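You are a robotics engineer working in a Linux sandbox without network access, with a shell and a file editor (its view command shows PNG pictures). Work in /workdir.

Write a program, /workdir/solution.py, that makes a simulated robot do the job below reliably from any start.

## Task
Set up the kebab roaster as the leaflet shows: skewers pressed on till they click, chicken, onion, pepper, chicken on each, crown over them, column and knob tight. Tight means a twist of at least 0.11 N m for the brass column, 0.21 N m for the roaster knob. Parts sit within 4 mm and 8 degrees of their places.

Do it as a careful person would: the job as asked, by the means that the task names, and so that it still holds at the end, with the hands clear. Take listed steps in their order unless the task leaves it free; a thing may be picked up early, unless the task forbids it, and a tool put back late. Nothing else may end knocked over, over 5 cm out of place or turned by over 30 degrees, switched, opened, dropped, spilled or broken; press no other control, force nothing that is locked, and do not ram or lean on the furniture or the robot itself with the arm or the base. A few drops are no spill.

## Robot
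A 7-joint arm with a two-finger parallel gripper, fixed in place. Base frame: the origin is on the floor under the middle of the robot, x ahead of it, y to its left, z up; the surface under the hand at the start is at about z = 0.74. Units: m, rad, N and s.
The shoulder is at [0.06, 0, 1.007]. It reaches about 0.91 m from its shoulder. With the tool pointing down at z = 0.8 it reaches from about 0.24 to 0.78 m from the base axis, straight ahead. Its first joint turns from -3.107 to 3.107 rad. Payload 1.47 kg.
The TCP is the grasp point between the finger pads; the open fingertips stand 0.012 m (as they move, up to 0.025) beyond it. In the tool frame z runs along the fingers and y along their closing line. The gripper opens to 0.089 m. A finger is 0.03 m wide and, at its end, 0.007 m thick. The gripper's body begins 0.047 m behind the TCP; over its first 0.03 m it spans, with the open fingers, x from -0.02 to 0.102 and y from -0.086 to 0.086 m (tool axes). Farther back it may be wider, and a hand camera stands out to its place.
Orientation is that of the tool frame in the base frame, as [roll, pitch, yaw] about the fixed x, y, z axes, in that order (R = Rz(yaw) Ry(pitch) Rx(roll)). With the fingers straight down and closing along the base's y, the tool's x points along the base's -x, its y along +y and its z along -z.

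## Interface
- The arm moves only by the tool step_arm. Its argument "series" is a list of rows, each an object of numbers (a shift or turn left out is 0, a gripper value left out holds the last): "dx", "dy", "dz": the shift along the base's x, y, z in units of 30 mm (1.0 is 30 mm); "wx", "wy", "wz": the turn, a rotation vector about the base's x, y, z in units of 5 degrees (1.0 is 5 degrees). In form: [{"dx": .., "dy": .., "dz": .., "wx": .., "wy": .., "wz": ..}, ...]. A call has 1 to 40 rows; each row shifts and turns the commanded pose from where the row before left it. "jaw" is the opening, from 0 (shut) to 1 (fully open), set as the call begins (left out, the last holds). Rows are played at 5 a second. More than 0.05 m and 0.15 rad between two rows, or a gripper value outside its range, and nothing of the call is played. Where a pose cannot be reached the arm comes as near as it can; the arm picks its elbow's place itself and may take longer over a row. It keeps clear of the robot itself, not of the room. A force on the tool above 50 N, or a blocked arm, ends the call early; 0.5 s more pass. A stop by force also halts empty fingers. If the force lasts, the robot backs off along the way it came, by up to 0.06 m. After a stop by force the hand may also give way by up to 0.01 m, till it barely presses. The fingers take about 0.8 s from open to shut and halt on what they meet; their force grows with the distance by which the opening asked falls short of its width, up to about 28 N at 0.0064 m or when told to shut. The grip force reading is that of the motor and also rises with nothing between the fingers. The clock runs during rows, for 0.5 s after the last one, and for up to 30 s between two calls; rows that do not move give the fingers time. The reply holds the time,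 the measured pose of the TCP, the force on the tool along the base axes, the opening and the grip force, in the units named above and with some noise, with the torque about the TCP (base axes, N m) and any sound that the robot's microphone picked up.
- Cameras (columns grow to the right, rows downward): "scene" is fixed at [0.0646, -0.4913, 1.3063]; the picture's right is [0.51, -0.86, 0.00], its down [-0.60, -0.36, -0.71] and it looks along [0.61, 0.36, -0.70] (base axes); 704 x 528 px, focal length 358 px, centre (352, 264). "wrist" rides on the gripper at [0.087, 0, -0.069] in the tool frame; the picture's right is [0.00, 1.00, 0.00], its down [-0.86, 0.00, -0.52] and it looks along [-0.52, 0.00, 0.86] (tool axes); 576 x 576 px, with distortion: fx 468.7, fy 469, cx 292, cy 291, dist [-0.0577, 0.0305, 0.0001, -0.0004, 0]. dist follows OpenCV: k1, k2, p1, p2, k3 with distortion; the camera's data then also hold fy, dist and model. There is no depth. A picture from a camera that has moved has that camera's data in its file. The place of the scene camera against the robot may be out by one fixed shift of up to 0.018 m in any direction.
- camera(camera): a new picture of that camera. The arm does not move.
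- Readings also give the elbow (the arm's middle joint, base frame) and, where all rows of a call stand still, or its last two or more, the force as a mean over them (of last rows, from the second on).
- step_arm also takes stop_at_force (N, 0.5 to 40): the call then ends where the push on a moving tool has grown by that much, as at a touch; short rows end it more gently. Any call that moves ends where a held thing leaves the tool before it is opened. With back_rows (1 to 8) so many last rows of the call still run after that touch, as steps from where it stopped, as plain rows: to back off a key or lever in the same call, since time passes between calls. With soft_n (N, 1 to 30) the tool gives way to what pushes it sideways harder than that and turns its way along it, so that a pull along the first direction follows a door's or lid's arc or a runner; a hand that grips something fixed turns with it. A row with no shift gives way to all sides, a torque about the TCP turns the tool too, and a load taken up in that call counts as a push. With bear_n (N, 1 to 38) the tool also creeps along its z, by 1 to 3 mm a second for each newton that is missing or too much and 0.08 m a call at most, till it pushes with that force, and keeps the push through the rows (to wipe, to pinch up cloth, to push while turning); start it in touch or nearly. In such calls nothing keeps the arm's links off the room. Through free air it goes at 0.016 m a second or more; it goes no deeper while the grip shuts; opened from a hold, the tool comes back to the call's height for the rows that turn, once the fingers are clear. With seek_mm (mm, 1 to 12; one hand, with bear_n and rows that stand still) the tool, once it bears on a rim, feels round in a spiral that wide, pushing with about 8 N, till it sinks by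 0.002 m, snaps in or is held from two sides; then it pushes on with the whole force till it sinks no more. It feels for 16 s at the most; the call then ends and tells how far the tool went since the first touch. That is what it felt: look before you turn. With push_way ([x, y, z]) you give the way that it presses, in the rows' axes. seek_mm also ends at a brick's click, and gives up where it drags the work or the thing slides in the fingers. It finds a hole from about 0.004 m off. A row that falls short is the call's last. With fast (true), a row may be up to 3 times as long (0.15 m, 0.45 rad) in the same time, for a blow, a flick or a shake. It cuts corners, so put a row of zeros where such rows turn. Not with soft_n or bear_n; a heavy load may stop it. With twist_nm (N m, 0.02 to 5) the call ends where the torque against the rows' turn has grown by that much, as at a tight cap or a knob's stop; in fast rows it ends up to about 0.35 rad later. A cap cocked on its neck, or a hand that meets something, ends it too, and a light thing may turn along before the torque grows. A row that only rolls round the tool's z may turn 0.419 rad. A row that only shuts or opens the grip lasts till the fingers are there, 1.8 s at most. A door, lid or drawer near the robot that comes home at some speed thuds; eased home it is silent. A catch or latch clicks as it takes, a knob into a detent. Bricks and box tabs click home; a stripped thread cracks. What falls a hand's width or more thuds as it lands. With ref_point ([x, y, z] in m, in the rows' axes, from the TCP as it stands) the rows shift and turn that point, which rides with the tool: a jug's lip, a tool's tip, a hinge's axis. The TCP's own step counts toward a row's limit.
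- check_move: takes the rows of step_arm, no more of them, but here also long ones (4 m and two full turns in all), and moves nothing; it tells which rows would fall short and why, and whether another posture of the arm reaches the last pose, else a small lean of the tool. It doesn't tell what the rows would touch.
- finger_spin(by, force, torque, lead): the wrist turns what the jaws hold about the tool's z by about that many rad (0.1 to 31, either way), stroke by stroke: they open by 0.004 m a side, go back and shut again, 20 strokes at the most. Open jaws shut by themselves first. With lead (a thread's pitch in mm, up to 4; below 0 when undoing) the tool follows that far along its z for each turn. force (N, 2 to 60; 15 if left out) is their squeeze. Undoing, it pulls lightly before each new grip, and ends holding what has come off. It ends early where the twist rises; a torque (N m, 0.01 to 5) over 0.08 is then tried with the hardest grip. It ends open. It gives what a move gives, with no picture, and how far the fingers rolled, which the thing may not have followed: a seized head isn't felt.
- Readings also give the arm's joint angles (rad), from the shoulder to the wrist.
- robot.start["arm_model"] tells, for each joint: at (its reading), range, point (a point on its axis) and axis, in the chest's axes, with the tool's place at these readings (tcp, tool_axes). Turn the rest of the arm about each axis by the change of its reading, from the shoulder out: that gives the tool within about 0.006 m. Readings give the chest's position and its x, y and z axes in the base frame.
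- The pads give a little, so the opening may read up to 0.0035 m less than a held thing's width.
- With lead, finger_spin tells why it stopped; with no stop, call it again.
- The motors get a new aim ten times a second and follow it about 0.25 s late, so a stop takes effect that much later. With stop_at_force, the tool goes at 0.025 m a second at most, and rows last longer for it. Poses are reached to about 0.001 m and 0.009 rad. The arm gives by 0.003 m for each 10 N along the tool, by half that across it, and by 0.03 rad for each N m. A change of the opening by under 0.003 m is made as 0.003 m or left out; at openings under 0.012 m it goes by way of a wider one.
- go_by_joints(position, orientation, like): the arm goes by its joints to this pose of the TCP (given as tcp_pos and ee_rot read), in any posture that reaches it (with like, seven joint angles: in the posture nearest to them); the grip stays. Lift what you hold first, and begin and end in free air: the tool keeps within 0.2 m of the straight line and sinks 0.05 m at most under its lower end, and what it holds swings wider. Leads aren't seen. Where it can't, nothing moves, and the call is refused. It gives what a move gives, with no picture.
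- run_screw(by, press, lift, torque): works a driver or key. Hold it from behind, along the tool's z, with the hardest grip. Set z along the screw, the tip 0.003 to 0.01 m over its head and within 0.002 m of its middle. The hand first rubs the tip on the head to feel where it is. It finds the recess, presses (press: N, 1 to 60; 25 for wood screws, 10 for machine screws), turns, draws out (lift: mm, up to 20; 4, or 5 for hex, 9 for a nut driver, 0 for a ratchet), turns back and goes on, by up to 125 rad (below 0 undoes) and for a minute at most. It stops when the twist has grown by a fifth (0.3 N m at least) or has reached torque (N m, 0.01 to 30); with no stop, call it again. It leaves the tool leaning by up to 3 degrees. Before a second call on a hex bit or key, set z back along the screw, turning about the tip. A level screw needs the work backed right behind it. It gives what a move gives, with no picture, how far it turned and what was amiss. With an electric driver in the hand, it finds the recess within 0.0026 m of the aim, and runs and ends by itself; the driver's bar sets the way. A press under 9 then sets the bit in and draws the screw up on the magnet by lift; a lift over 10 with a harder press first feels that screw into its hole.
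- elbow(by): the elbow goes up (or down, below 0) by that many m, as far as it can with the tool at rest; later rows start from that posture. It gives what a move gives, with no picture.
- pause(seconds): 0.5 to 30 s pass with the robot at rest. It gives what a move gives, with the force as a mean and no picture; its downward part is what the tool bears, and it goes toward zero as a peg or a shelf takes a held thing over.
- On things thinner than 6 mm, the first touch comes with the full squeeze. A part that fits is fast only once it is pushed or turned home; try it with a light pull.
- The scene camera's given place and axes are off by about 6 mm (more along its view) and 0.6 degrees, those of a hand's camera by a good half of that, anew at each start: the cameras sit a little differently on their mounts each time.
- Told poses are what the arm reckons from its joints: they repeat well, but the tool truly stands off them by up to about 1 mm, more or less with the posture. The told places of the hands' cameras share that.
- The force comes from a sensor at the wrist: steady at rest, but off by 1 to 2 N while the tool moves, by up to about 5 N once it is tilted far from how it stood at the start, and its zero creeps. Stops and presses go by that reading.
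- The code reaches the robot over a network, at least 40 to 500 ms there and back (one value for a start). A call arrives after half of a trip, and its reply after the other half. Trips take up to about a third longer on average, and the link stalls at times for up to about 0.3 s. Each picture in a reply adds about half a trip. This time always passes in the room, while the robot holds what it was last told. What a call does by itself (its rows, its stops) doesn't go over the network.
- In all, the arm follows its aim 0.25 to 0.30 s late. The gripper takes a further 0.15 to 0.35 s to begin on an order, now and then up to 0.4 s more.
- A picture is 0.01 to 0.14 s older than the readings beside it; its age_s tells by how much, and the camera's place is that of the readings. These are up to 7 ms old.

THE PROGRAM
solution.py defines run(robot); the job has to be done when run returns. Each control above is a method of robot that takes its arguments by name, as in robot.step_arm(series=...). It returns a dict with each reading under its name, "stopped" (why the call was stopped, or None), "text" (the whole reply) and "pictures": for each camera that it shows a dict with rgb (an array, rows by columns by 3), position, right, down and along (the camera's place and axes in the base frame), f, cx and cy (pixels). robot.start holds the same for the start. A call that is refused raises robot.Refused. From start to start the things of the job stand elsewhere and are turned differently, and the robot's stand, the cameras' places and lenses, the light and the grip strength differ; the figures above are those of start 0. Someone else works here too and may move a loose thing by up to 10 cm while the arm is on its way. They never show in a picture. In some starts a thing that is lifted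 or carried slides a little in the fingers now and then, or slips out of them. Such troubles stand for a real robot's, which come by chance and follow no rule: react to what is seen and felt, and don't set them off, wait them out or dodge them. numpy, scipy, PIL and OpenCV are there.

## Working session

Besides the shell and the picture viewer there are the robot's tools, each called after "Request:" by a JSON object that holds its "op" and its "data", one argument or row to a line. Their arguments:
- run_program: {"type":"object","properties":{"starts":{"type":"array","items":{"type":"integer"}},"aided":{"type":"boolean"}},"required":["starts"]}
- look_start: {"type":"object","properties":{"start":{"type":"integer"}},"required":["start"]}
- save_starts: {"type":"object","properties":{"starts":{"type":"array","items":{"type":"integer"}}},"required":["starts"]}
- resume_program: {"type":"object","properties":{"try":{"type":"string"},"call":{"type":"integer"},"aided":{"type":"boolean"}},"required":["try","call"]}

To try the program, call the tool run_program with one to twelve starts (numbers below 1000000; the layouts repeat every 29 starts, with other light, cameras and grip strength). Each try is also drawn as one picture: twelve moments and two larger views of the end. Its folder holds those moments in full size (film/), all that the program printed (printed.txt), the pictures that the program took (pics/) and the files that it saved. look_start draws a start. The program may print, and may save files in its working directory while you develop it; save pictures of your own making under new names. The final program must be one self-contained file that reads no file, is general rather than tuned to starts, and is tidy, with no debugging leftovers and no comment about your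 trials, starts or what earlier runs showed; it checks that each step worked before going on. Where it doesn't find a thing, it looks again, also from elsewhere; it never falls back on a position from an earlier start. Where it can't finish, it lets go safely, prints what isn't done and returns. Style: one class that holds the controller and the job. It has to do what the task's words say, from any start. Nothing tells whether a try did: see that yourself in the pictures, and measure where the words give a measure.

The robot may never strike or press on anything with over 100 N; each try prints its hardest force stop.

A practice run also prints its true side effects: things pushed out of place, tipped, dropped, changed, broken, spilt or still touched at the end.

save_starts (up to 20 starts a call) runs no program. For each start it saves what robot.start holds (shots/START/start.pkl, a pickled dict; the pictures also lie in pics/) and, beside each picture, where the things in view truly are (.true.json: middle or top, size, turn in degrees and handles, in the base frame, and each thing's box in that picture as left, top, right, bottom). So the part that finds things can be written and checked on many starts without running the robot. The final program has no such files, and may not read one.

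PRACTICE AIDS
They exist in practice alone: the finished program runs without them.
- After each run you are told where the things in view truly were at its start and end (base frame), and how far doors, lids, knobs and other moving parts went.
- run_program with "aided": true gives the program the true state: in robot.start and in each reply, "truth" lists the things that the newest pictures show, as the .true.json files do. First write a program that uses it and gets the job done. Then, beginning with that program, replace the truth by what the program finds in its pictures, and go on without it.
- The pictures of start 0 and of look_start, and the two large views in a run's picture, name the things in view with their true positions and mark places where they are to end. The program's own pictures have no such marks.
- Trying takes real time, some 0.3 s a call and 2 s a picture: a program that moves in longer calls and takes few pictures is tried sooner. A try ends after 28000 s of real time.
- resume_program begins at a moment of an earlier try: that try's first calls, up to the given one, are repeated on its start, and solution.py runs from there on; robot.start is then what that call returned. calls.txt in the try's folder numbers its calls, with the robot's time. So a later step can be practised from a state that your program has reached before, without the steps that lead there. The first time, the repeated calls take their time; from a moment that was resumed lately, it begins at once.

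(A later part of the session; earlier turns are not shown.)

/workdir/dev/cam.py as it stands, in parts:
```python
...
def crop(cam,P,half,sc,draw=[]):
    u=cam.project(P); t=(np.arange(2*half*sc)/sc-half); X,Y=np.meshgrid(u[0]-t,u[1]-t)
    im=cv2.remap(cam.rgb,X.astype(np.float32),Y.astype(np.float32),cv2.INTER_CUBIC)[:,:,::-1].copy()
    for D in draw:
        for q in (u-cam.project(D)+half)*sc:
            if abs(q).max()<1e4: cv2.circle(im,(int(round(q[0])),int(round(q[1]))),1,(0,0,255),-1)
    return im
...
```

Request:
{"op": "run_program", "data": {
  "starts": [261,262,263,264,265,266,267,268,269,270,271,272]
}}

```text
start 261: the program ran to its end; ended at 1266 s after 466 calls; force stops 0; side effects: none; picture: runs/022_start261/film.png
truly, at the start (base frame, m): roaster pan middle [0.47, -0.08, 0.766], turned -89.0 degrees; chicken chunk middle [0.407, 0.196, 0.765], turned 10.0 degrees; onion round middle [0.646, 0.134, 0.756], turned -99.0 degrees; green pepper chunk middle [0.58, 0.127, 0.759], turned -89.0 degrees; chicken chunk middle [0.629, -0.05, 0.765], turned -20.0 degrees; chicken chunk middle [0.306, 0.143, 0.765], turned 177.0 degrees; onion round middle [0.522, 0.143, 0.76], turned 108.0 degrees; green pepper chunk middle [0.578, 0.205, 0.759], turned -89.0 degrees; chicken chunk middle [0.457, 0.13, 0.765], turned -115.0 degrees; chicken chunk middle [0.314, 0.053, 0.765], turned 76.0 degrees; onion round middle [0.487, 0.265, 0.76], turned 7.0 degrees; green pepper chunk middle [0.577, 0.283, 0.759], turned -89.0 degrees; chicken chunk middle [0.408, 0.356, 0.759], turned 19.0 degrees; three-armed crown middle [0.366, -0.433, 0.759], turned -169.0 degrees; upright skewer middle [0.349, -0.288, 0.821], turned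 -89.0 degrees; upright skewer middle [0.424, -0.287, 0.821], turned -89.0 degrees
truly, at the end (base frame, m): roaster pan middle [0.466, -0.081, 0.766], turned -90.0 degrees; chicken chunk middle [0.531, -0.081, 0.788], turned -90.0 degrees; onion round middle [0.433, -0.136, 0.806], turned -57.0 degrees; green pepper chunk middle [0.435, -0.024, 0.818], turned 30.0 degrees; chicken chunk middle [0.435, -0.024, 0.834], turned 120.0 degrees; chicken chunk middle [0.433, -0.136, 0.788], turned 60.0 degrees; onion round middle [0.53, -0.08, 0.806], turned -23.0 degrees; green pepper chunk middle [0.531, -0.08, 0.818], turned -179.0 degrees; chicken chunk middle [0.434, -0.025, 0.788], turned 29.0 degrees; chicken chunk middle [0.531, -0.081, 0.834], turned 5.0 degrees; onion round middle [0.434, -0.025, 0.806], turned 169.0 degrees; green pepper chunk middle [0.434, -0.136, 0.818], turned 150.0 degrees; chicken chunk middle [0.433, -0.136, 0.834], turned -29.0 degrees; three-armed crown middle [0.482, -0.081, 0.881], turned -90.0 degrees; upright skewer middle [0.434, -0.024, 0.827], turned 132.0 degrees; upright skewer middle [0.531, -0.081, 0.827], turned 4.0 degrees
The roaster is set up.

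start 262: the program ran to its end; ended at 1360 s after 468 calls; force stops 0; side effects: none; picture: runs/022_start262/film.png
truly, at the start (base frame, m): roaster pan middle [0.51, 0.02, 0.766], turned -90.0 degrees; chicken chunk middle [0.362, 0.261, 0.765], turned 87.0 degrees; onion round middle [0.546, 0.224, 0.76], turned -90.0 degrees; green pepper chunk middle [0.626, 0.224, 0.759], turned -90.0 degrees; chicken chunk middle [0.358, 0.167, 0.765], turned -1.0 degrees; chicken chunk middle [0.352, 0.088, 0.765], turned -170.0 degrees; onion round middle [0.546, 0.302, 0.76], turned -90.0 degrees; green pepper chunk middle [0.626, 0.302, 0.759], turned -90.0 degrees; chicken chunk middle [0.466, 0.303, 0.765], turned -90.0 degrees; chicken chunk middle [0.369, 0.365, 0.765], turned -167.0 degrees; onion round middle [0.515, 0.397, 0.76], turned -19.0 degrees; green pepper chunk middle [0.627, 0.38, 0.759], turned -90.0 degrees; chicken chunk middle [0.399, 0.444, 0.759], turned -10.0 degrees; three-armed crown middle [0.412, -0.338, 0.759], turned -31.0 degrees; upright skewer middle [0.384, -0.185, 0.821], turned -90.0 degrees; upright skewer middle [0.459, -0.185, 0.821], turned -90.0 degrees
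truly, at the end (base frame, m): roaster pan middle [0.509, 0.018, 0.766], turned -91.0 degrees; chicken chunk middle [0.476, -0.038, 0.788], turned -32.0 degrees; onion round middle [0.574, 0.016, 0.806], turned -178.0 degrees; green pepper chunk middle [0.574, 0.018, 0.818], turned -179.0 degrees; chicken chunk middle [0.575, 0.018, 0.788], turned -95.0 degrees; chicken chunk middle [0.478, 0.074, 0.834], turned 30.0 degrees; onion round middle [0.477, 0.076, 0.806], turned 71.0 degrees; green pepper chunk middle [0.479, 0.075, 0.818], turned 30.0 degrees; chicken chunk middle [0.478, 0.075, 0.788], turned 31.0 degrees; chicken chunk middle [0.574, 0.017, 0.834], turned 92.0 degrees; onion round middle [0.475, -0.037, 0.806], turned -122.0 degrees; green pepper chunk middle [0.476, -0.038, 0.818], turned 150.0 degrees; chicken chunk middle [0.475, -0.037, 0.834], turned 138.0 degrees; three-armed crown middle [0.501, 0.032, 0.881], turned 30.0 degrees; upright skewer middle [0.476, -0.037, 0.827], turned -129.0 degrees; upright skewer middle [0.574, 0.017, 0.827], turned -12.0 degrees
Setback with the knob: it is not where it was seen.
The roaster is set up.

start 263: the program ran to its end; ended at 1218 s after 462 calls; force stops 0; side effects: none; picture: runs/022_start263/film.png
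truly, at the start (base frame, m): roaster pan middle [0.412, 0.414, 0.766], turned -50.0 degrees; chicken chunk middle [0.178, 0.344, 0.765], turned -147.0 degrees; onion round middle [0.205, 0.594, 0.76], turned -177.0 degrees; green pepper chunk middle [0.286, 0.605, 0.759], turned -45.0 degrees; chicken chunk middle [0.144, 0.439, 0.765], turned 161.0 degrees; chicken chunk middle [0.089, 0.382, 0.765], turned -113.0 degrees; onion round middle [-0.014, 0.465, 0.758], turned 136.0 degrees; green pepper chunk middle [0.231, 0.66, 0.759], turned -45.0 degrees; chicken chunk middle [0.12, 0.518, 0.765], turned 41.0 degrees; chicken chunk middle [-0.013, 0.592, 0.765], turned -30.0 degrees; onion round middle [0.256, 0.735, 0.754], turned 19.0 degrees; green pepper chunk middle [0.176, 0.715, 0.759], turned -45.0 degrees; chicken chunk middle [0.098, 0.659, 0.765], turned 82.0 degrees; three-armed crown middle [0.579, 0.062, 0.759], turned 49.0 degrees; upright skewer middle [0.407, 0.145, 0.821], turned -45.0 degrees; upright skewer middle [0.46, 0.198, 0.821], turned -45.0 degrees
truly, at the end (base frame, m): roaster pan middle [0.412, 0.412, 0.766], turned -50.0 degrees; chicken chunk middle [0.351, 0.434, 0.788], turned -18.0 degrees; onion round middle [0.462, 0.453, 0.806], turned 81.0 degrees; green pepper chunk middle [0.352, 0.435, 0.818], turned 160.0 degrees; chicken chunk middle [0.352, 0.434, 0.834], turned -21.0 degrees; chicken chunk middle [0.423, 0.349, 0.834], turned -172.0 degrees; onion round middle [0.424, 0.348, 0.806], turned 10.0 degrees; green pepper chunk middle [0.462, 0.453, 0.818], turned -140.0 degrees; chicken chunk middle [0.463, 0.454, 0.788], turned -51.0 degrees; chicken chunk middle [0.462, 0.453, 0.834], turned -140.0 degrees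; onion round middle [0.351, 0.434, 0.806], turned -22.0 degrees; green pepper chunk middle [0.423, 0.349, 0.818], turned -170.0 degrees; chicken chunk middle [0.423, 0.348, 0.788], turned 16.0 degrees; three-armed crown middle [0.398, 0.417, 0.881], turned 71.0 degrees; upright skewer middle [0.462, 0.454, 0.827], turned 28.0 degrees; upright skewer middle [0.351, 0.435, 0.827], turned 147.0 degrees
The roaster is set up.

start 264: the program ran to its end; ended at 1440 s after 553 calls; force stops 0; side effects: none; picture: runs/022_start264/film.png
truly, at the start (base frame, m): roaster pan middle [0.415, 0.376, 0.766], turned -45.0 degrees; chicken chunk middle [0.163, 0.368, 0.765], turned -76.0 degrees; onion round middle [0.297, 0.751, 0.755], turned 118.0 degrees; green pepper chunk middle [0.351, 0.602, 0.759], turned -45.0 degrees; chicken chunk middle [0.109, 0.479, 0.765], turned 138.0 degrees; chicken chunk middle [0.266, 0.293, 0.765], turned 149.0 degrees; onion round middle [0.432, 0.581, 0.76], turned 31.0 degrees; green pepper chunk middle [0.296, 0.657, 0.759], turned -45.0 degrees; chicken chunk middle [0.183, 0.544, 0.765], turned -45.0 degrees; chicken chunk middle [0.103, 0.663, 0.759], turned 0.0 degrees; onion round middle [0.306, 0.552, 0.76], turned 130.0 degrees; green pepper chunk middle [0.241, 0.712, 0.759], turned -45.0 degrees; chicken chunk middle [0.225, 0.637, 0.765], turned -73.0 degrees; three-armed crown middle [0.662, 0.159, 0.759], turned -127.0 degrees; upright skewer middle [0.471, 0.142, 0.821], turned -45.0 degrees; upright skewer middle [0.524, 0.195, 0.821], turned -45.0 degrees
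truly, at the end (base frame, m): roaster pan middle [0.413, 0.374, 0.766], turned -46.0 degrees; chicken chunk middle [0.351, 0.392, 0.834], turned 68.0 degrees; onion round middle [0.429, 0.31, 0.806], turned -139.0 degrees; green pepper chunk middle [0.351, 0.392, 0.818], turned 160.0 degrees; chicken chunk middle [0.428, 0.311, 0.788], turned 18.0 degrees; chicken chunk middle [0.459, 0.419, 0.834], turned 129.0 degrees; onion round middle [0.351, 0.392, 0.806], turned -150.0 degrees; green pepper chunk middle [0.46, 0.419, 0.818], turned -140.0 degrees; chicken chunk middle [0.35, 0.391, 0.788], turned 69.0 degrees; chicken chunk middle [0.429, 0.312, 0.834], turned 147.0 degrees; onion round middle [0.458, 0.42, 0.806], turned 42.0 degrees; green pepper chunk middle [0.428, 0.31, 0.818], turned -173.0 degrees; chicken chunk middle [0.46, 0.42, 0.788], turned -56.0 degrees; three-armed crown middle [0.425, 0.386, 0.881], turned -44.0 degrees; upright skewer middle [0.459, 0.42, 0.827], turned 29.0 degrees; upright skewer middle [0.35, 0.392, 0.827], turned 28.0 degrees
Setback with the chicken: it is not between the fingers.
The roaster is set up.

start 265: the program ran to its end; ended at 1353 s after 466 calls; force stops 0; side effects: none; picture: runs/022_start265/film.png
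truly, at the start (base frame, m): roaster pan middle [0.263, 0.376, 0.766], turned -124.0 degrees; chicken chunk middle [0.084, 0.47, 0.765], turned -32.0 degrees; onion round middle [0.078, 0.672, 0.76], turned 31.0 degrees; green pepper chunk middle [0.256, 0.625, 0.759], turned -44.0 degrees; chicken chunk middle [0.377, 0.582, 0.765], turned 24.0 degrees; chicken chunk middle [-0.044, 0.632, 0.759], turned 28.0 degrees; onion round middle [0.246, 0.73, 0.755], turned -26.0 degrees; green pepper chunk middle [0.2, 0.68, 0.759], turned -44.0 degrees; chicken chunk middle [0.099, 0.581, 0.765], turned 180.0 degrees; chicken chunk middle [-0.111, 0.559, 0.759], turned -124.0 degrees; onion round middle [-0.015, 0.563, 0.76], turned 55.0 degrees; green pepper chunk middle [0.145, 0.735, 0.759], turned -44.0 degrees; chicken chunk middle [0.144, 0.645, 0.765], turned -128.0 degrees; three-armed crown middle [0.534, 0.078, 0.759], turned -67.0 degrees; upright skewer middle [0.38, 0.167, 0.821], turned -44.0 degrees; upright skewer middle [0.433, 0.22, 0.821], turned -44.0 degrees
truly, at the end (base frame, m): roaster pan middle [0.263, 0.375, 0.766], turned -125.0 degrees; chicken chunk middle [0.203, 0.348, 0.788], turned 99.0 degrees; onion round middle [0.317, 0.338, 0.806], turned -32.0 degrees; green pepper chunk middle [0.316, 0.338, 0.818], turned 63.0 degrees; chicken chunk middle [0.317, 0.338, 0.834], turned 49.0 degrees; chicken chunk middle [0.268, 0.44, 0.834], turned -24.0 degrees; onion round middle [0.204, 0.348, 0.806], turned -38.0 degrees; green pepper chunk middle [0.267, 0.441, 0.818], turned -90.0 degrees; chicken chunk middle [0.315, 0.338, 0.788], turned 148.0 degrees; chicken chunk middle [0.204, 0.347, 0.834], turned -87.0 degrees; onion round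 middle [0.268, 0.44, 0.806], turned -10.0 degrees; green pepper chunk middle [0.204, 0.348, 0.818], turned 100.0 degrees; chicken chunk middle [0.268, 0.44, 0.788], turned -98.0 degrees; three-armed crown middle [0.264, 0.391, 0.881], turned -3.0 degrees; upright skewer middle [0.268, 0.44, 0.827], turned -43.0 degrees; upright skewer middle [0.316, 0.339, 0.827], turned -48.0 degrees
The roaster is set up.

start 266: the program ran to its end; ended at 1190 s after 445 calls; force stops 0; side effects: none; picture: runs/022_start266/film.png
truly, at the start (base frame, m): roaster pan middle [0.462, -0.036, 0.766], turned -89.0 degrees; chicken chunk middle [0.269, 0.379, 0.761], turned 82.0 degrees; onion round middle [0.304, -0.088, 0.76], turned -30.0 degrees; green pepper chunk middle [0.574, 0.17, 0.759], turned -89.0 degrees; chicken chunk middle [0.307, -0.022, 0.765], turned -176.0 degrees; chicken chunk middle [0.509, 0.248, 0.765], turned -89.0 degrees; onion round middle [0.64, 0.085, 0.756], turned -84.0 degrees; green pepper chunk middle [0.573, 0.248, 0.759], turned -89.0 degrees; chicken chunk middle [0.641, 0.355, 0.759], turned 108.0 degrees; chicken chunk middle [0.27, 0.125, 0.765], turned -35.0 degrees; onion round middle [0.471, 0.382, 0.756], turned -110.0 degrees; green pepper chunk middle [0.572, 0.326, 0.759], turned -89.0 degrees; chicken chunk middle [0.423, 0.23, 0.765], turned -16.0 degrees; three-armed crown middle [0.429, -0.452, 0.759], turned 164.0 degrees; upright skewer middle [0.339, -0.243, 0.821], turned -89.0 degrees; upright skewer middle [0.414, -0.242, 0.821], turned -89.0 degrees
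truly, at the end (base frame, m): roaster pan middle [0.461, -0.036, 0.766], turned -90.0 degrees; chicken chunk middle [0.428, -0.092, 0.834], turned -131.0 degrees; onion round middle [0.525, -0.037, 0.806], turned -59.0 degrees; green pepper chunk middle [0.429, 0.02, 0.818], turned 120.0 degrees; chicken chunk middle [0.429, -0.093, 0.788], turned 59.0 degrees; chicken chunk middle [0.525, -0.037, 0.788], turned -176.0 degrees; onion round middle [0.429, 0.02, 0.806], turned 39.0 degrees; green pepper chunk middle [0.526, -0.037, 0.818], turned -179.0 degrees; chicken chunk middle [0.428, 0.02, 0.834], turned -136.0 degrees; chicken chunk middle [0.525, -0.036, 0.834], turned -92.0 degrees; onion round middle [0.429, -0.093, 0.806], turned 44.0 degrees; green pepper chunk middle [0.429, -0.093, 0.818], turned 151.0 degrees; chicken chunk middle [0.428, 0.019, 0.788], turned 120.0 degrees; three-armed crown middle [0.477, -0.037, 0.881], turned -89.0 degrees; upright skewer middle [0.428, 0.02, 0.827], turned 127.0 degrees; upright skewer middle [0.526, -0.036, 0.827], turned 8.0 degrees
The roaster is set up.

start 267: the program ran to its end; ended at 1340 s after 479 calls; force stops 0; side effects: none; picture: runs/022_start267/film.png
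truly, at the start (base frame, m): roaster pan middle [0.491, 0.378, 0.766], turned -45.0 degrees; chicken chunk middle [0.271, 0.351, 0.765], turned -29.0 degrees; onion round middle [0.515, 0.583, 0.76], turned -105.0 degrees; green pepper chunk middle [0.428, 0.605, 0.759], turned -45.0 degrees; chicken chunk middle [0.328, 0.505, 0.765], turned -49.0 degrees; chicken chunk middle [0.391, 0.548, 0.765], turned -108.0 degrees; onion round middle [0.091, 0.515, 0.76], turned -80.0 degrees; green pepper chunk middle [0.373, 0.66, 0.759], turned -45.0 degrees; chicken chunk middle [0.148, 0.588, 0.765], turned -39.0 degrees; chicken chunk middle [0.223, 0.449, 0.765], turned -177.0 degrees; onion round middle [0.168, 0.653, 0.755], turned -138.0 degrees; green pepper chunk middle [0.317, 0.715, 0.759], turned -45.0 degrees; chicken chunk middle [0.249, 0.668, 0.765], turned 35.0 degrees; three-armed crown middle [0.739, 0.044, 0.759], turned 10.0 degrees; upright skewer middle [0.548, 0.145, 0.821], turned -45.0 degrees; upright skewer middle [0.601, 0.198, 0.821], turned -45.0 degrees
truly, at the end (base frame, m): roaster pan middle [0.492, 0.378, 0.766], turned -45.0 degrees; chicken chunk middle [0.509, 0.316, 0.788], turned -163.0 degrees; onion round middle [0.538, 0.425, 0.806], turned -137.0 degrees; green pepper chunk middle [0.43, 0.395, 0.818], turned 163.0 degrees; chicken chunk middle [0.429, 0.395, 0.788], turned 69.0 degrees; chicken chunk middle [0.537, 0.424, 0.788], turned -137.0 degrees; onion round middle [0.428, 0.394, 0.806], turned 60.0 degrees; chicken chunk middle [0.509, 0.314, 0.834], turned -161.0 degrees; chicken chunk middle [0.538, 0.425, 0.834], turned 141.0 degrees; onion round middle [0.509, 0.315, 0.806], turned 5.0 degrees; green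 pepper chunk middle [0.509, 0.315, 0.818], turned -169.0 degrees; chicken chunk middle [0.429, 0.395, 0.834], turned -111.0 degrees; three-armed crown middle [0.477, 0.382, 0.881], turned 76.0 degrees; upright skewer middle [0.429, 0.395, 0.827], turned 156.0 degrees; upright skewer middle [0.509, 0.315, 0.827], turned -64.0 degrees; brass column middle [0.492, 0.378, 0.83], turned -19.0 degrees
The roaster is set up.

start 268: the program ran to its end; ended at 1459 s after 537 calls; force stops 0; side effects: none; picture: runs/022_start268/film.png
truly, at the start (base frame, m): roaster pan middle [0.446, 0.374, 0.766], turned -136.0 degrees; chicken chunk middle [0.222, 0.428, 0.765], turned -3.0 degrees; onion round middle [0.554, 0.56, 0.758], turned 19.0 degrees; green pepper chunk middle [0.406, 0.626, 0.759], turned -46.0 degrees; chicken chunk middle [0.357, 0.541, 0.765], turned 4.0 degrees; chicken chunk middle [0.157, 0.486, 0.765], turned 91.0 degrees; onion round middle [0.298, 0.452, 0.76], turned 144.0 degrees; green pepper chunk middle [0.351, 0.682, 0.759], turned -46.0 degrees; chicken chunk middle [0.208, 0.592, 0.765], turned -175.0 degrees; chicken chunk middle [0.046, 0.586, 0.759], turned -173.0 degrees; onion round middle [0.205, 0.712, 0.76], turned 139.0 degrees; green pepper chunk middle [0.297, 0.738, 0.759], turned -46.0 degrees; chicken chunk middle [0.148, 0.682, 0.758], turned 43.0 degrees; three-armed crown middle [0.581, 0.069, 0.759], turned -38.0 degrees; upright skewer middle [0.519, 0.165, 0.821], turned -46.0 degrees; upright skewer middle [0.573, 0.217, 0.821], turned -46.0 degrees
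truly, at the end (base frame, m): roaster pan middle [0.446, 0.373, 0.766], turned -136.0 degrees; chicken chunk middle [0.383, 0.358, 0.788], turned -179.0 degrees; onion round middle [0.383, 0.358, 0.806], turned -46.0 degrees; green pepper chunk middle [0.465, 0.436, 0.818], turned -110.0 degrees; chicken chunk middle [0.491, 0.326, 0.788], turned -50.0 degrees; chicken chunk middle [0.491, 0.325, 0.834], turned 41.0 degrees; onion round middle [0.465, 0.436, 0.806], turned 82.0 degrees; green pepper chunk middle [0.492, 0.326, 0.818], turned -140.0 degrees; chicken chunk middle [0.465, 0.435, 0.788], turned 161.0 degrees; chicken chunk middle [0.384, 0.357, 0.834], turned -135.0 degrees; onion round middle [0.492, 0.326, 0.806], turned 38.0 degrees; green pepper chunk middle [0.384, 0.357, 0.818], turned 70.0 degrees; chicken chunk middle [0.465, 0.435, 0.834], turned -13.0 degrees; three-armed crown middle [0.452, 0.388, 0.881], turned -16.0 degrees; upright skewer middle [0.464, 0.435, 0.827], turned -53.0 degrees; upright skewer middle [0.383, 0.357, 0.827], turned 166.0 degrees
Setback with the chicken: it is not between the fingers.
Setback with the crown: it has been moved.
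The roaster is set up.

start 269: the program ran to its end; ended at 1563 s after 522 calls; force stops 0; side effects: none; picture: runs/022_start269/film.png
truly, at the start (base frame, m): roaster pan middle [0.404, 0.46, 0.766], turned 39.0 degrees; chicken chunk middle [0.089, 0.46, 0.765], turned -49.0 degrees; onion round middle [0.201, 0.656, 0.76], turned -169.0 degrees; green pepper chunk middle [0.286, 0.675, 0.759], turned -45.0 degrees; chicken chunk middle [0.173, 0.562, 0.765], turned -45.0 degrees; chicken chunk middle [-0.017, 0.648, 0.765], turned -146.0 degrees; onion round middle [0.142, 0.401, 0.76], turned -68.0 degrees; green pepper chunk middle [0.231, 0.73, 0.759], turned -45.0 degrees; chicken chunk middle [0.12, 0.627, 0.765], turned 170.0 degrees; chicken chunk middle [-0.032, 0.566, 0.765], turned 95.0 degrees; onion round middle [0.035, 0.505, 0.76], turned -51.0 degrees; green pepper chunk middle [0.176, 0.786, 0.759], turned -45.0 degrees; chicken chunk middle [0.025, 0.603, 0.765], turned 152.0 degrees; three-armed crown middle [0.66, 0.142, 0.754], turned -157.0 degrees; upright skewer middle [0.407, 0.216, 0.821], turned -45.0 degrees; upright skewer middle [0.46, 0.269, 0.821], turned -45.0 degrees
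truly, at the end (base frame, m): roaster pan middle [0.403, 0.46, 0.766], turned 40.0 degrees; chicken chunk middle [0.38, 0.4, 0.834], turned -169.0 degrees; onion round middle [0.362, 0.51, 0.806], turned 169.0 degrees; green pepper chunk middle [0.38, 0.4, 0.818], turned -170.0 degrees; chicken chunk middle [0.361, 0.51, 0.788], turned -50.0 degrees; chicken chunk middle [0.361, 0.509, 0.834], turned -134.0 degrees; onion round middle [0.468, 0.471, 0.806], turned 155.0 degrees; green pepper chunk middle [0.362, 0.511, 0.818], turned 40.0 degrees; chicken chunk middle [0.38, 0.399, 0.788], turned 9.0 degrees; chicken chunk middle [0.467, 0.471, 0.834], turned -85.0 degrees; onion round middle [0.38, 0.398, 0.806], turned -130.0 degrees; green pepper chunk middle [0.468, 0.47, 0.818], turned 65.0 degrees; chicken chunk middle [0.468, 0.47, 0.788], turned 101.0 degrees; three-armed crown middle [0.398, 0.445, 0.881], turned 160.0 degrees; upright skewer middle [0.467, 0.471, 0.827], turned -5.0 degrees; upright skewer middle [0.362, 0.51, 0.827], turned 115.0 degrees
The roaster is set up.

start 270: the program ran to its end; ended at 1247 s after 439 calls; force stops 0; side effects: none; picture: runs/022_start270/film.png
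truly, at the start (base frame, m): roaster pan middle [0.36, 0.451, 0.766], turned -44.0 degrees; chicken chunk middle [0.156, 0.426, 0.765], turned 4.0 degrees; onion round middle [0.084, 0.592, 0.76], turned -127.0 degrees; green pepper chunk middle [0.292, 0.677, 0.759], turned -44.0 degrees; chicken chunk middle [0.314, 0.265, 0.765], turned 108.0 degrees; chicken chunk middle [0.185, 0.541, 0.765], turned -160.0 degrees; onion round middle [0.154, 0.654, 0.76], turned 164.0 degrees; green pepper chunk middle [0.236, 0.731, 0.759], turned -44.0 degrees; chicken chunk middle [0.4, 0.639, 0.765], turned 81.0 degrees; chicken chunk middle [-0.057, 0.635, 0.758], turned -69.0 degrees; onion round middle [0.25, 0.613, 0.76], turned 155.0 degrees; green pepper chunk middle [0.18, 0.785, 0.759], turned -44.0 degrees; chicken chunk middle [-0.014, 0.558, 0.765], turned 34.0 degrees; three-armed crown middle [0.569, 0.14, 0.759], turned -77.0 degrees; upright skewer middle [0.42, 0.219, 0.821], turned -44.0 degrees; upright skewer middle [0.472, 0.273, 0.821], turned -44.0 degrees
truly, at the end (base frame, m): roaster pan middle [0.36, 0.451, 0.766], turned -44.0 degrees; chicken chunk middle [0.298, 0.467, 0.788], turned -179.0 degrees; onion round middle [0.377, 0.387, 0.806], turned 146.0 degrees; green pepper chunk middle [0.405, 0.498, 0.818], turned -130.0 degrees; chicken chunk middle [0.296, 0.466, 0.834], turned -101.0 degrees; chicken chunk middle [0.406, 0.497, 0.788], turned 140.0 degrees; onion round middle [0.298, 0.467, 0.806], turned -36.0 degrees; green pepper chunk middle [0.298, 0.466, 0.818], turned 81.0 degrees; chicken chunk middle [0.378, 0.388, 0.788], turned -69.0 degrees; chicken chunk middle [0.377, 0.388, 0.834], turned 89.0 degrees; onion round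 middle [0.406, 0.496, 0.806], turned 68.0 degrees; green pepper chunk middle [0.378, 0.388, 0.818], turned -150.0 degrees; chicken chunk middle [0.405, 0.496, 0.834], turned -42.0 degrees; three-armed crown middle [0.371, 0.462, 0.881], turned -43.0 degrees; upright skewer middle [0.297, 0.467, 0.827], turned 33.0 degrees; upright skewer middle [0.378, 0.388, 0.827], turned -90.0 degrees
The roaster is set up.

start 271: the program ran to its end; ended at 1339 s after 482 calls; force stops 0; side effects: none; picture: runs/022_start271/film.png
truly, at the start (base frame, m): roaster pan middle [0.47, 0.236, 0.766], turned -119.0 degrees; chicken chunk middle [0.196, 0.259, 0.761], turned 15.0 degrees; onion round middle [0.21, 0.347, 0.76], turned 139.0 degrees; green pepper chunk middle [0.403, 0.497, 0.759], turned -45.0 degrees; chicken chunk middle [0.29, 0.384, 0.765], turned -45.0 degrees; chicken chunk middle [0.207, 0.427, 0.765], turned -131.0 degrees; onion round middle [0.271, 0.668, 0.756], turned -132.0 degrees; green pepper chunk middle [0.349, 0.552, 0.759], turned -45.0 degrees; chicken chunk middle [0.127, 0.327, 0.76], turned 73.0 degrees; chicken chunk middle [0.079, 0.454, 0.765], turned -27.0 degrees; onion round middle [0.258, 0.559, 0.76], turned 59.0 degrees; green pepper chunk middle [0.294, 0.608, 0.759], turned -45.0 degrees; chicken chunk middle [0.202, 0.523, 0.765], turned -53.0 degrees; three-armed crown middle [0.667, -0.082, 0.759], turned 157.0 degrees; upright skewer middle [0.521, 0.037, 0.821], turned -45.0 degrees; upright skewer middle [0.574, 0.089, 0.821], turned -45.0 degrees
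truly, at the end (base frame, m): roaster pan middle [0.468, 0.236, 0.766], turned -119.0 degrees; chicken chunk middle [0.412, 0.201, 0.834], turned 72.0 degrees; onion round middle [0.465, 0.301, 0.806], turned 88.0 degrees; green pepper chunk middle [0.524, 0.205, 0.818], turned 151.0 degrees; chicken chunk middle [0.525, 0.204, 0.788], turned 142.0 degrees; chicken chunk middle [0.466, 0.301, 0.788], turned 180.0 degrees; onion round middle [0.413, 0.203, 0.806], turned 174.0 degrees; green pepper chunk middle [0.466, 0.301, 0.818], turned -89.0 degrees; chicken chunk middle [0.466, 0.301, 0.834], turned 3.0 degrees; chicken chunk middle [0.524, 0.205, 0.834], turned 148.0 degrees; onion round middle [0.525, 0.205, 0.806], turned -64.0 degrees; green pepper chunk middle [0.413, 0.202, 0.818], turned -100.0 degrees; chicken chunk middle [0.411, 0.202, 0.788], turned 170.0 degrees; three-armed crown middle [0.482, 0.227, 0.881], turned -119.0 degrees; upright skewer middle [0.525, 0.204, 0.827], turned -19.0 degrees; upright skewer middle [0.466, 0.301, 0.827], turned -20.0 degrees
The roaster is set up.

start 272: the program ran to its end; ended at 1439 s after 528 calls; force stops 0; side effects: none; picture: runs/022_start272/film.png
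truly, at the start (base frame, m): roaster pan middle [0.389, 0.399, 0.766], turned -45.0 degrees; chicken chunk middle [0.195, 0.508, 0.765], turned 27.0 degrees; onion round middle [0.433, 0.602, 0.759], turned 126.0 degrees; green pepper chunk middle [0.325, 0.625, 0.759], turned -45.0 degrees; chicken chunk middle [0.075, 0.451, 0.765], turned 7.0 degrees; chicken chunk middle [0.233, 0.325, 0.765], turned 164.0 degrees; onion round middle [0.37, 0.676, 0.755], turned 149.0 degrees; green pepper chunk middle [0.27, 0.68, 0.759], turned -45.0 degrees; chicken chunk middle [0.269, 0.565, 0.765], turned -108.0 degrees; chicken chunk middle [-0.025, 0.581, 0.759], turned 44.0 degrees; onion round middle [0.156, 0.766, 0.755], turned 159.0 degrees; green pepper chunk middle [0.215, 0.735, 0.759], turned -45.0 degrees; chicken chunk middle [0.136, 0.681, 0.765], turned 175.0 degrees; three-armed crown middle [0.625, 0.09, 0.759], turned 3.0 degrees; upright skewer middle [0.447, 0.166, 0.821], turned -45.0 degrees; upright skewer middle [0.5, 0.219, 0.821], turned -45.0 degrees
truly, at the end (base frame, m): roaster pan middle [0.389, 0.398, 0.766], turned -45.0 degrees; chicken chunk middle [0.327, 0.415, 0.788], turned 160.0 degrees; onion round middle [0.405, 0.335, 0.806], turned 145.0 degrees; green pepper chunk middle [0.327, 0.415, 0.818], turned 155.0 degrees; chicken chunk middle [0.435, 0.444, 0.834], turned -38.0 degrees; chicken chunk middle [0.327, 0.415, 0.834], turned -18.0 degrees; onion round middle [0.326, 0.416, 0.806], turned 47.0 degrees; green pepper chunk middle [0.436, 0.444, 0.818], turned -130.0 degrees; chicken chunk middle [0.435, 0.443, 0.788], turned 140.0 degrees; chicken chunk middle [0.405, 0.336, 0.834], turned -163.0 degrees; onion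 round middle [0.436, 0.443, 0.806], turned -94.0 degrees; green pepper chunk middle [0.406, 0.336, 0.818], turned -159.0 degrees; chicken chunk middle [0.405, 0.335, 0.788], turned 110.0 degrees; three-armed crown middle [0.373, 0.401, 0.881], turned 77.0 degrees; upright skewer middle [0.435, 0.444, 0.827], turned 33.0 degrees; upright skewer middle [0.326, 0.415, 0.827], turned 29.0 degrees
Setback with the onion: it has been moved.
The roaster is set up.
```

```bash
cd /workdir && cp solution.py dev/solution_run022.py && for d in runs/022_start*; do echo "$d spins=$(grep -c finger_spin $d/calls.txt) | $(cat $d/printed.txt | tr '\n' '|')"; done; ls runs/022_start261 runs/022_start261/film; ls runs/022_start261/pics | tail -5
```

```text
runs/022_start261 spins=5 | The roaster is set up.|
runs/022_start262 spins=5 | Setback with the knob: it is not where it was seen.|The roaster is set up.|
runs/022_start263 spins=5 | The roaster is set up.|
runs/022_start264 spins=5 | Setback with the chicken: it is not between the fingers.|The roaster is set up.|
runs/022_start265 spins=5 | The roaster is set up.|
runs/022_start266 spins=5 | The roaster is set up.|
runs/022_start267 spins=5 | The roaster is set up.|
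runs/022_start268 spins=5 | Setback with the chicken: it is not between the fingers.|Setback with the crown: it has been moved.|The roaster is set up.|
runs/022_start269 spins=5 | The roaster is set up.|
runs/022_start270 spins=5 | The roaster is set up.|
runs/022_start271 spins=5 | The roaster is set up.|
runs/022_start272 spins=5 | Setback with the onion: it has been moved.|The roaster is set up.|
runs/022_start261:
calls.txt
film
film.png
pics
printed.txt
solution.py

runs/022_start261/film:
00_0s.png
01_22s.png
02_80s.png
03_109s.png
04_243s.png
05_306s.png
06_407s.png
07_504s.png
08_634s.png
09_785s.png
10_1029s.png
11_1266s.png
496_wrist.png
498_wrist.json
498_wrist.png
509_wrist.json
509_wrist.png
```

View /workdir/runs/022_start261/film.png

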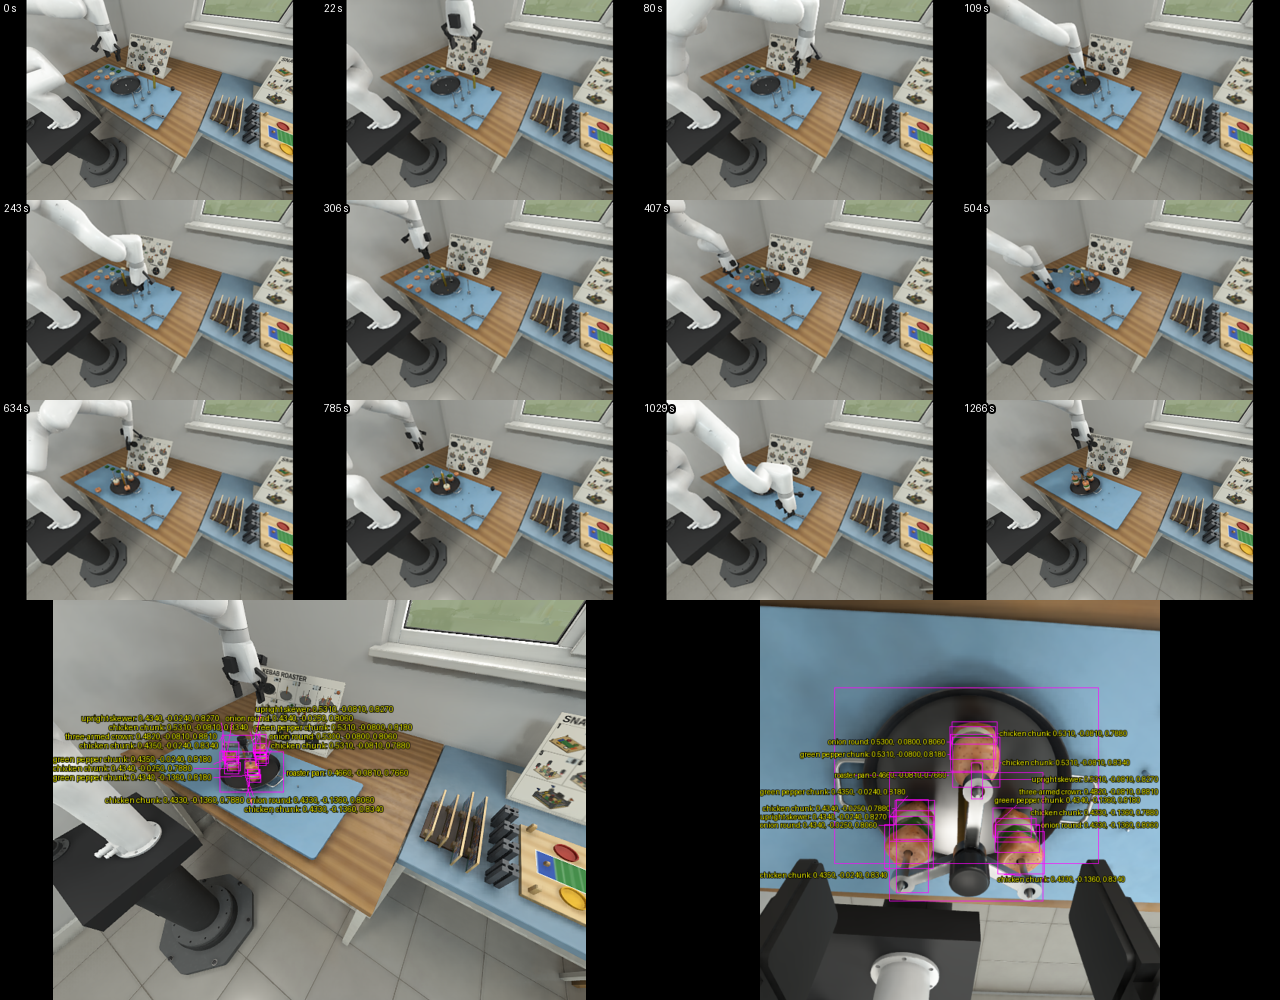

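```bash
cd /workdir && python3 - <<'E'
import glob
from PIL import Image, ImageDraw
W=400
im=Image.new('RGB',(4*W,3*W))
for i,d in enumerate(sorted(glob.glob('runs/022_start*'))):
    p=sorted(glob.glob(d+'/pics/*_wrist.png'))[-1]
    a=Image.open(p).convert('RGB').crop((88,70,488,470))
    ImageDraw.Draw(a).text((5,5),d[-3:],fill=(255,255,0))
    im.paste(a,((i%4)*W,(i//4)*W))
im.save('/tmp/ends022.png')
E
cmp solution.py runs/022_start261/solution.py && echo "same as run"; tail -8 runs/022_start262/calls.txt
```

```text
same as run
461 1313.1 s finger_spin
462 1350.7 s finger_spin
463 1352.2 s step_arm
464 1353.4 s step_arm
465 1355.9 s step_arm
466 1356.3 s camera
467 1357.7 s step_arm
468 1359.7 s go_by_joints
```

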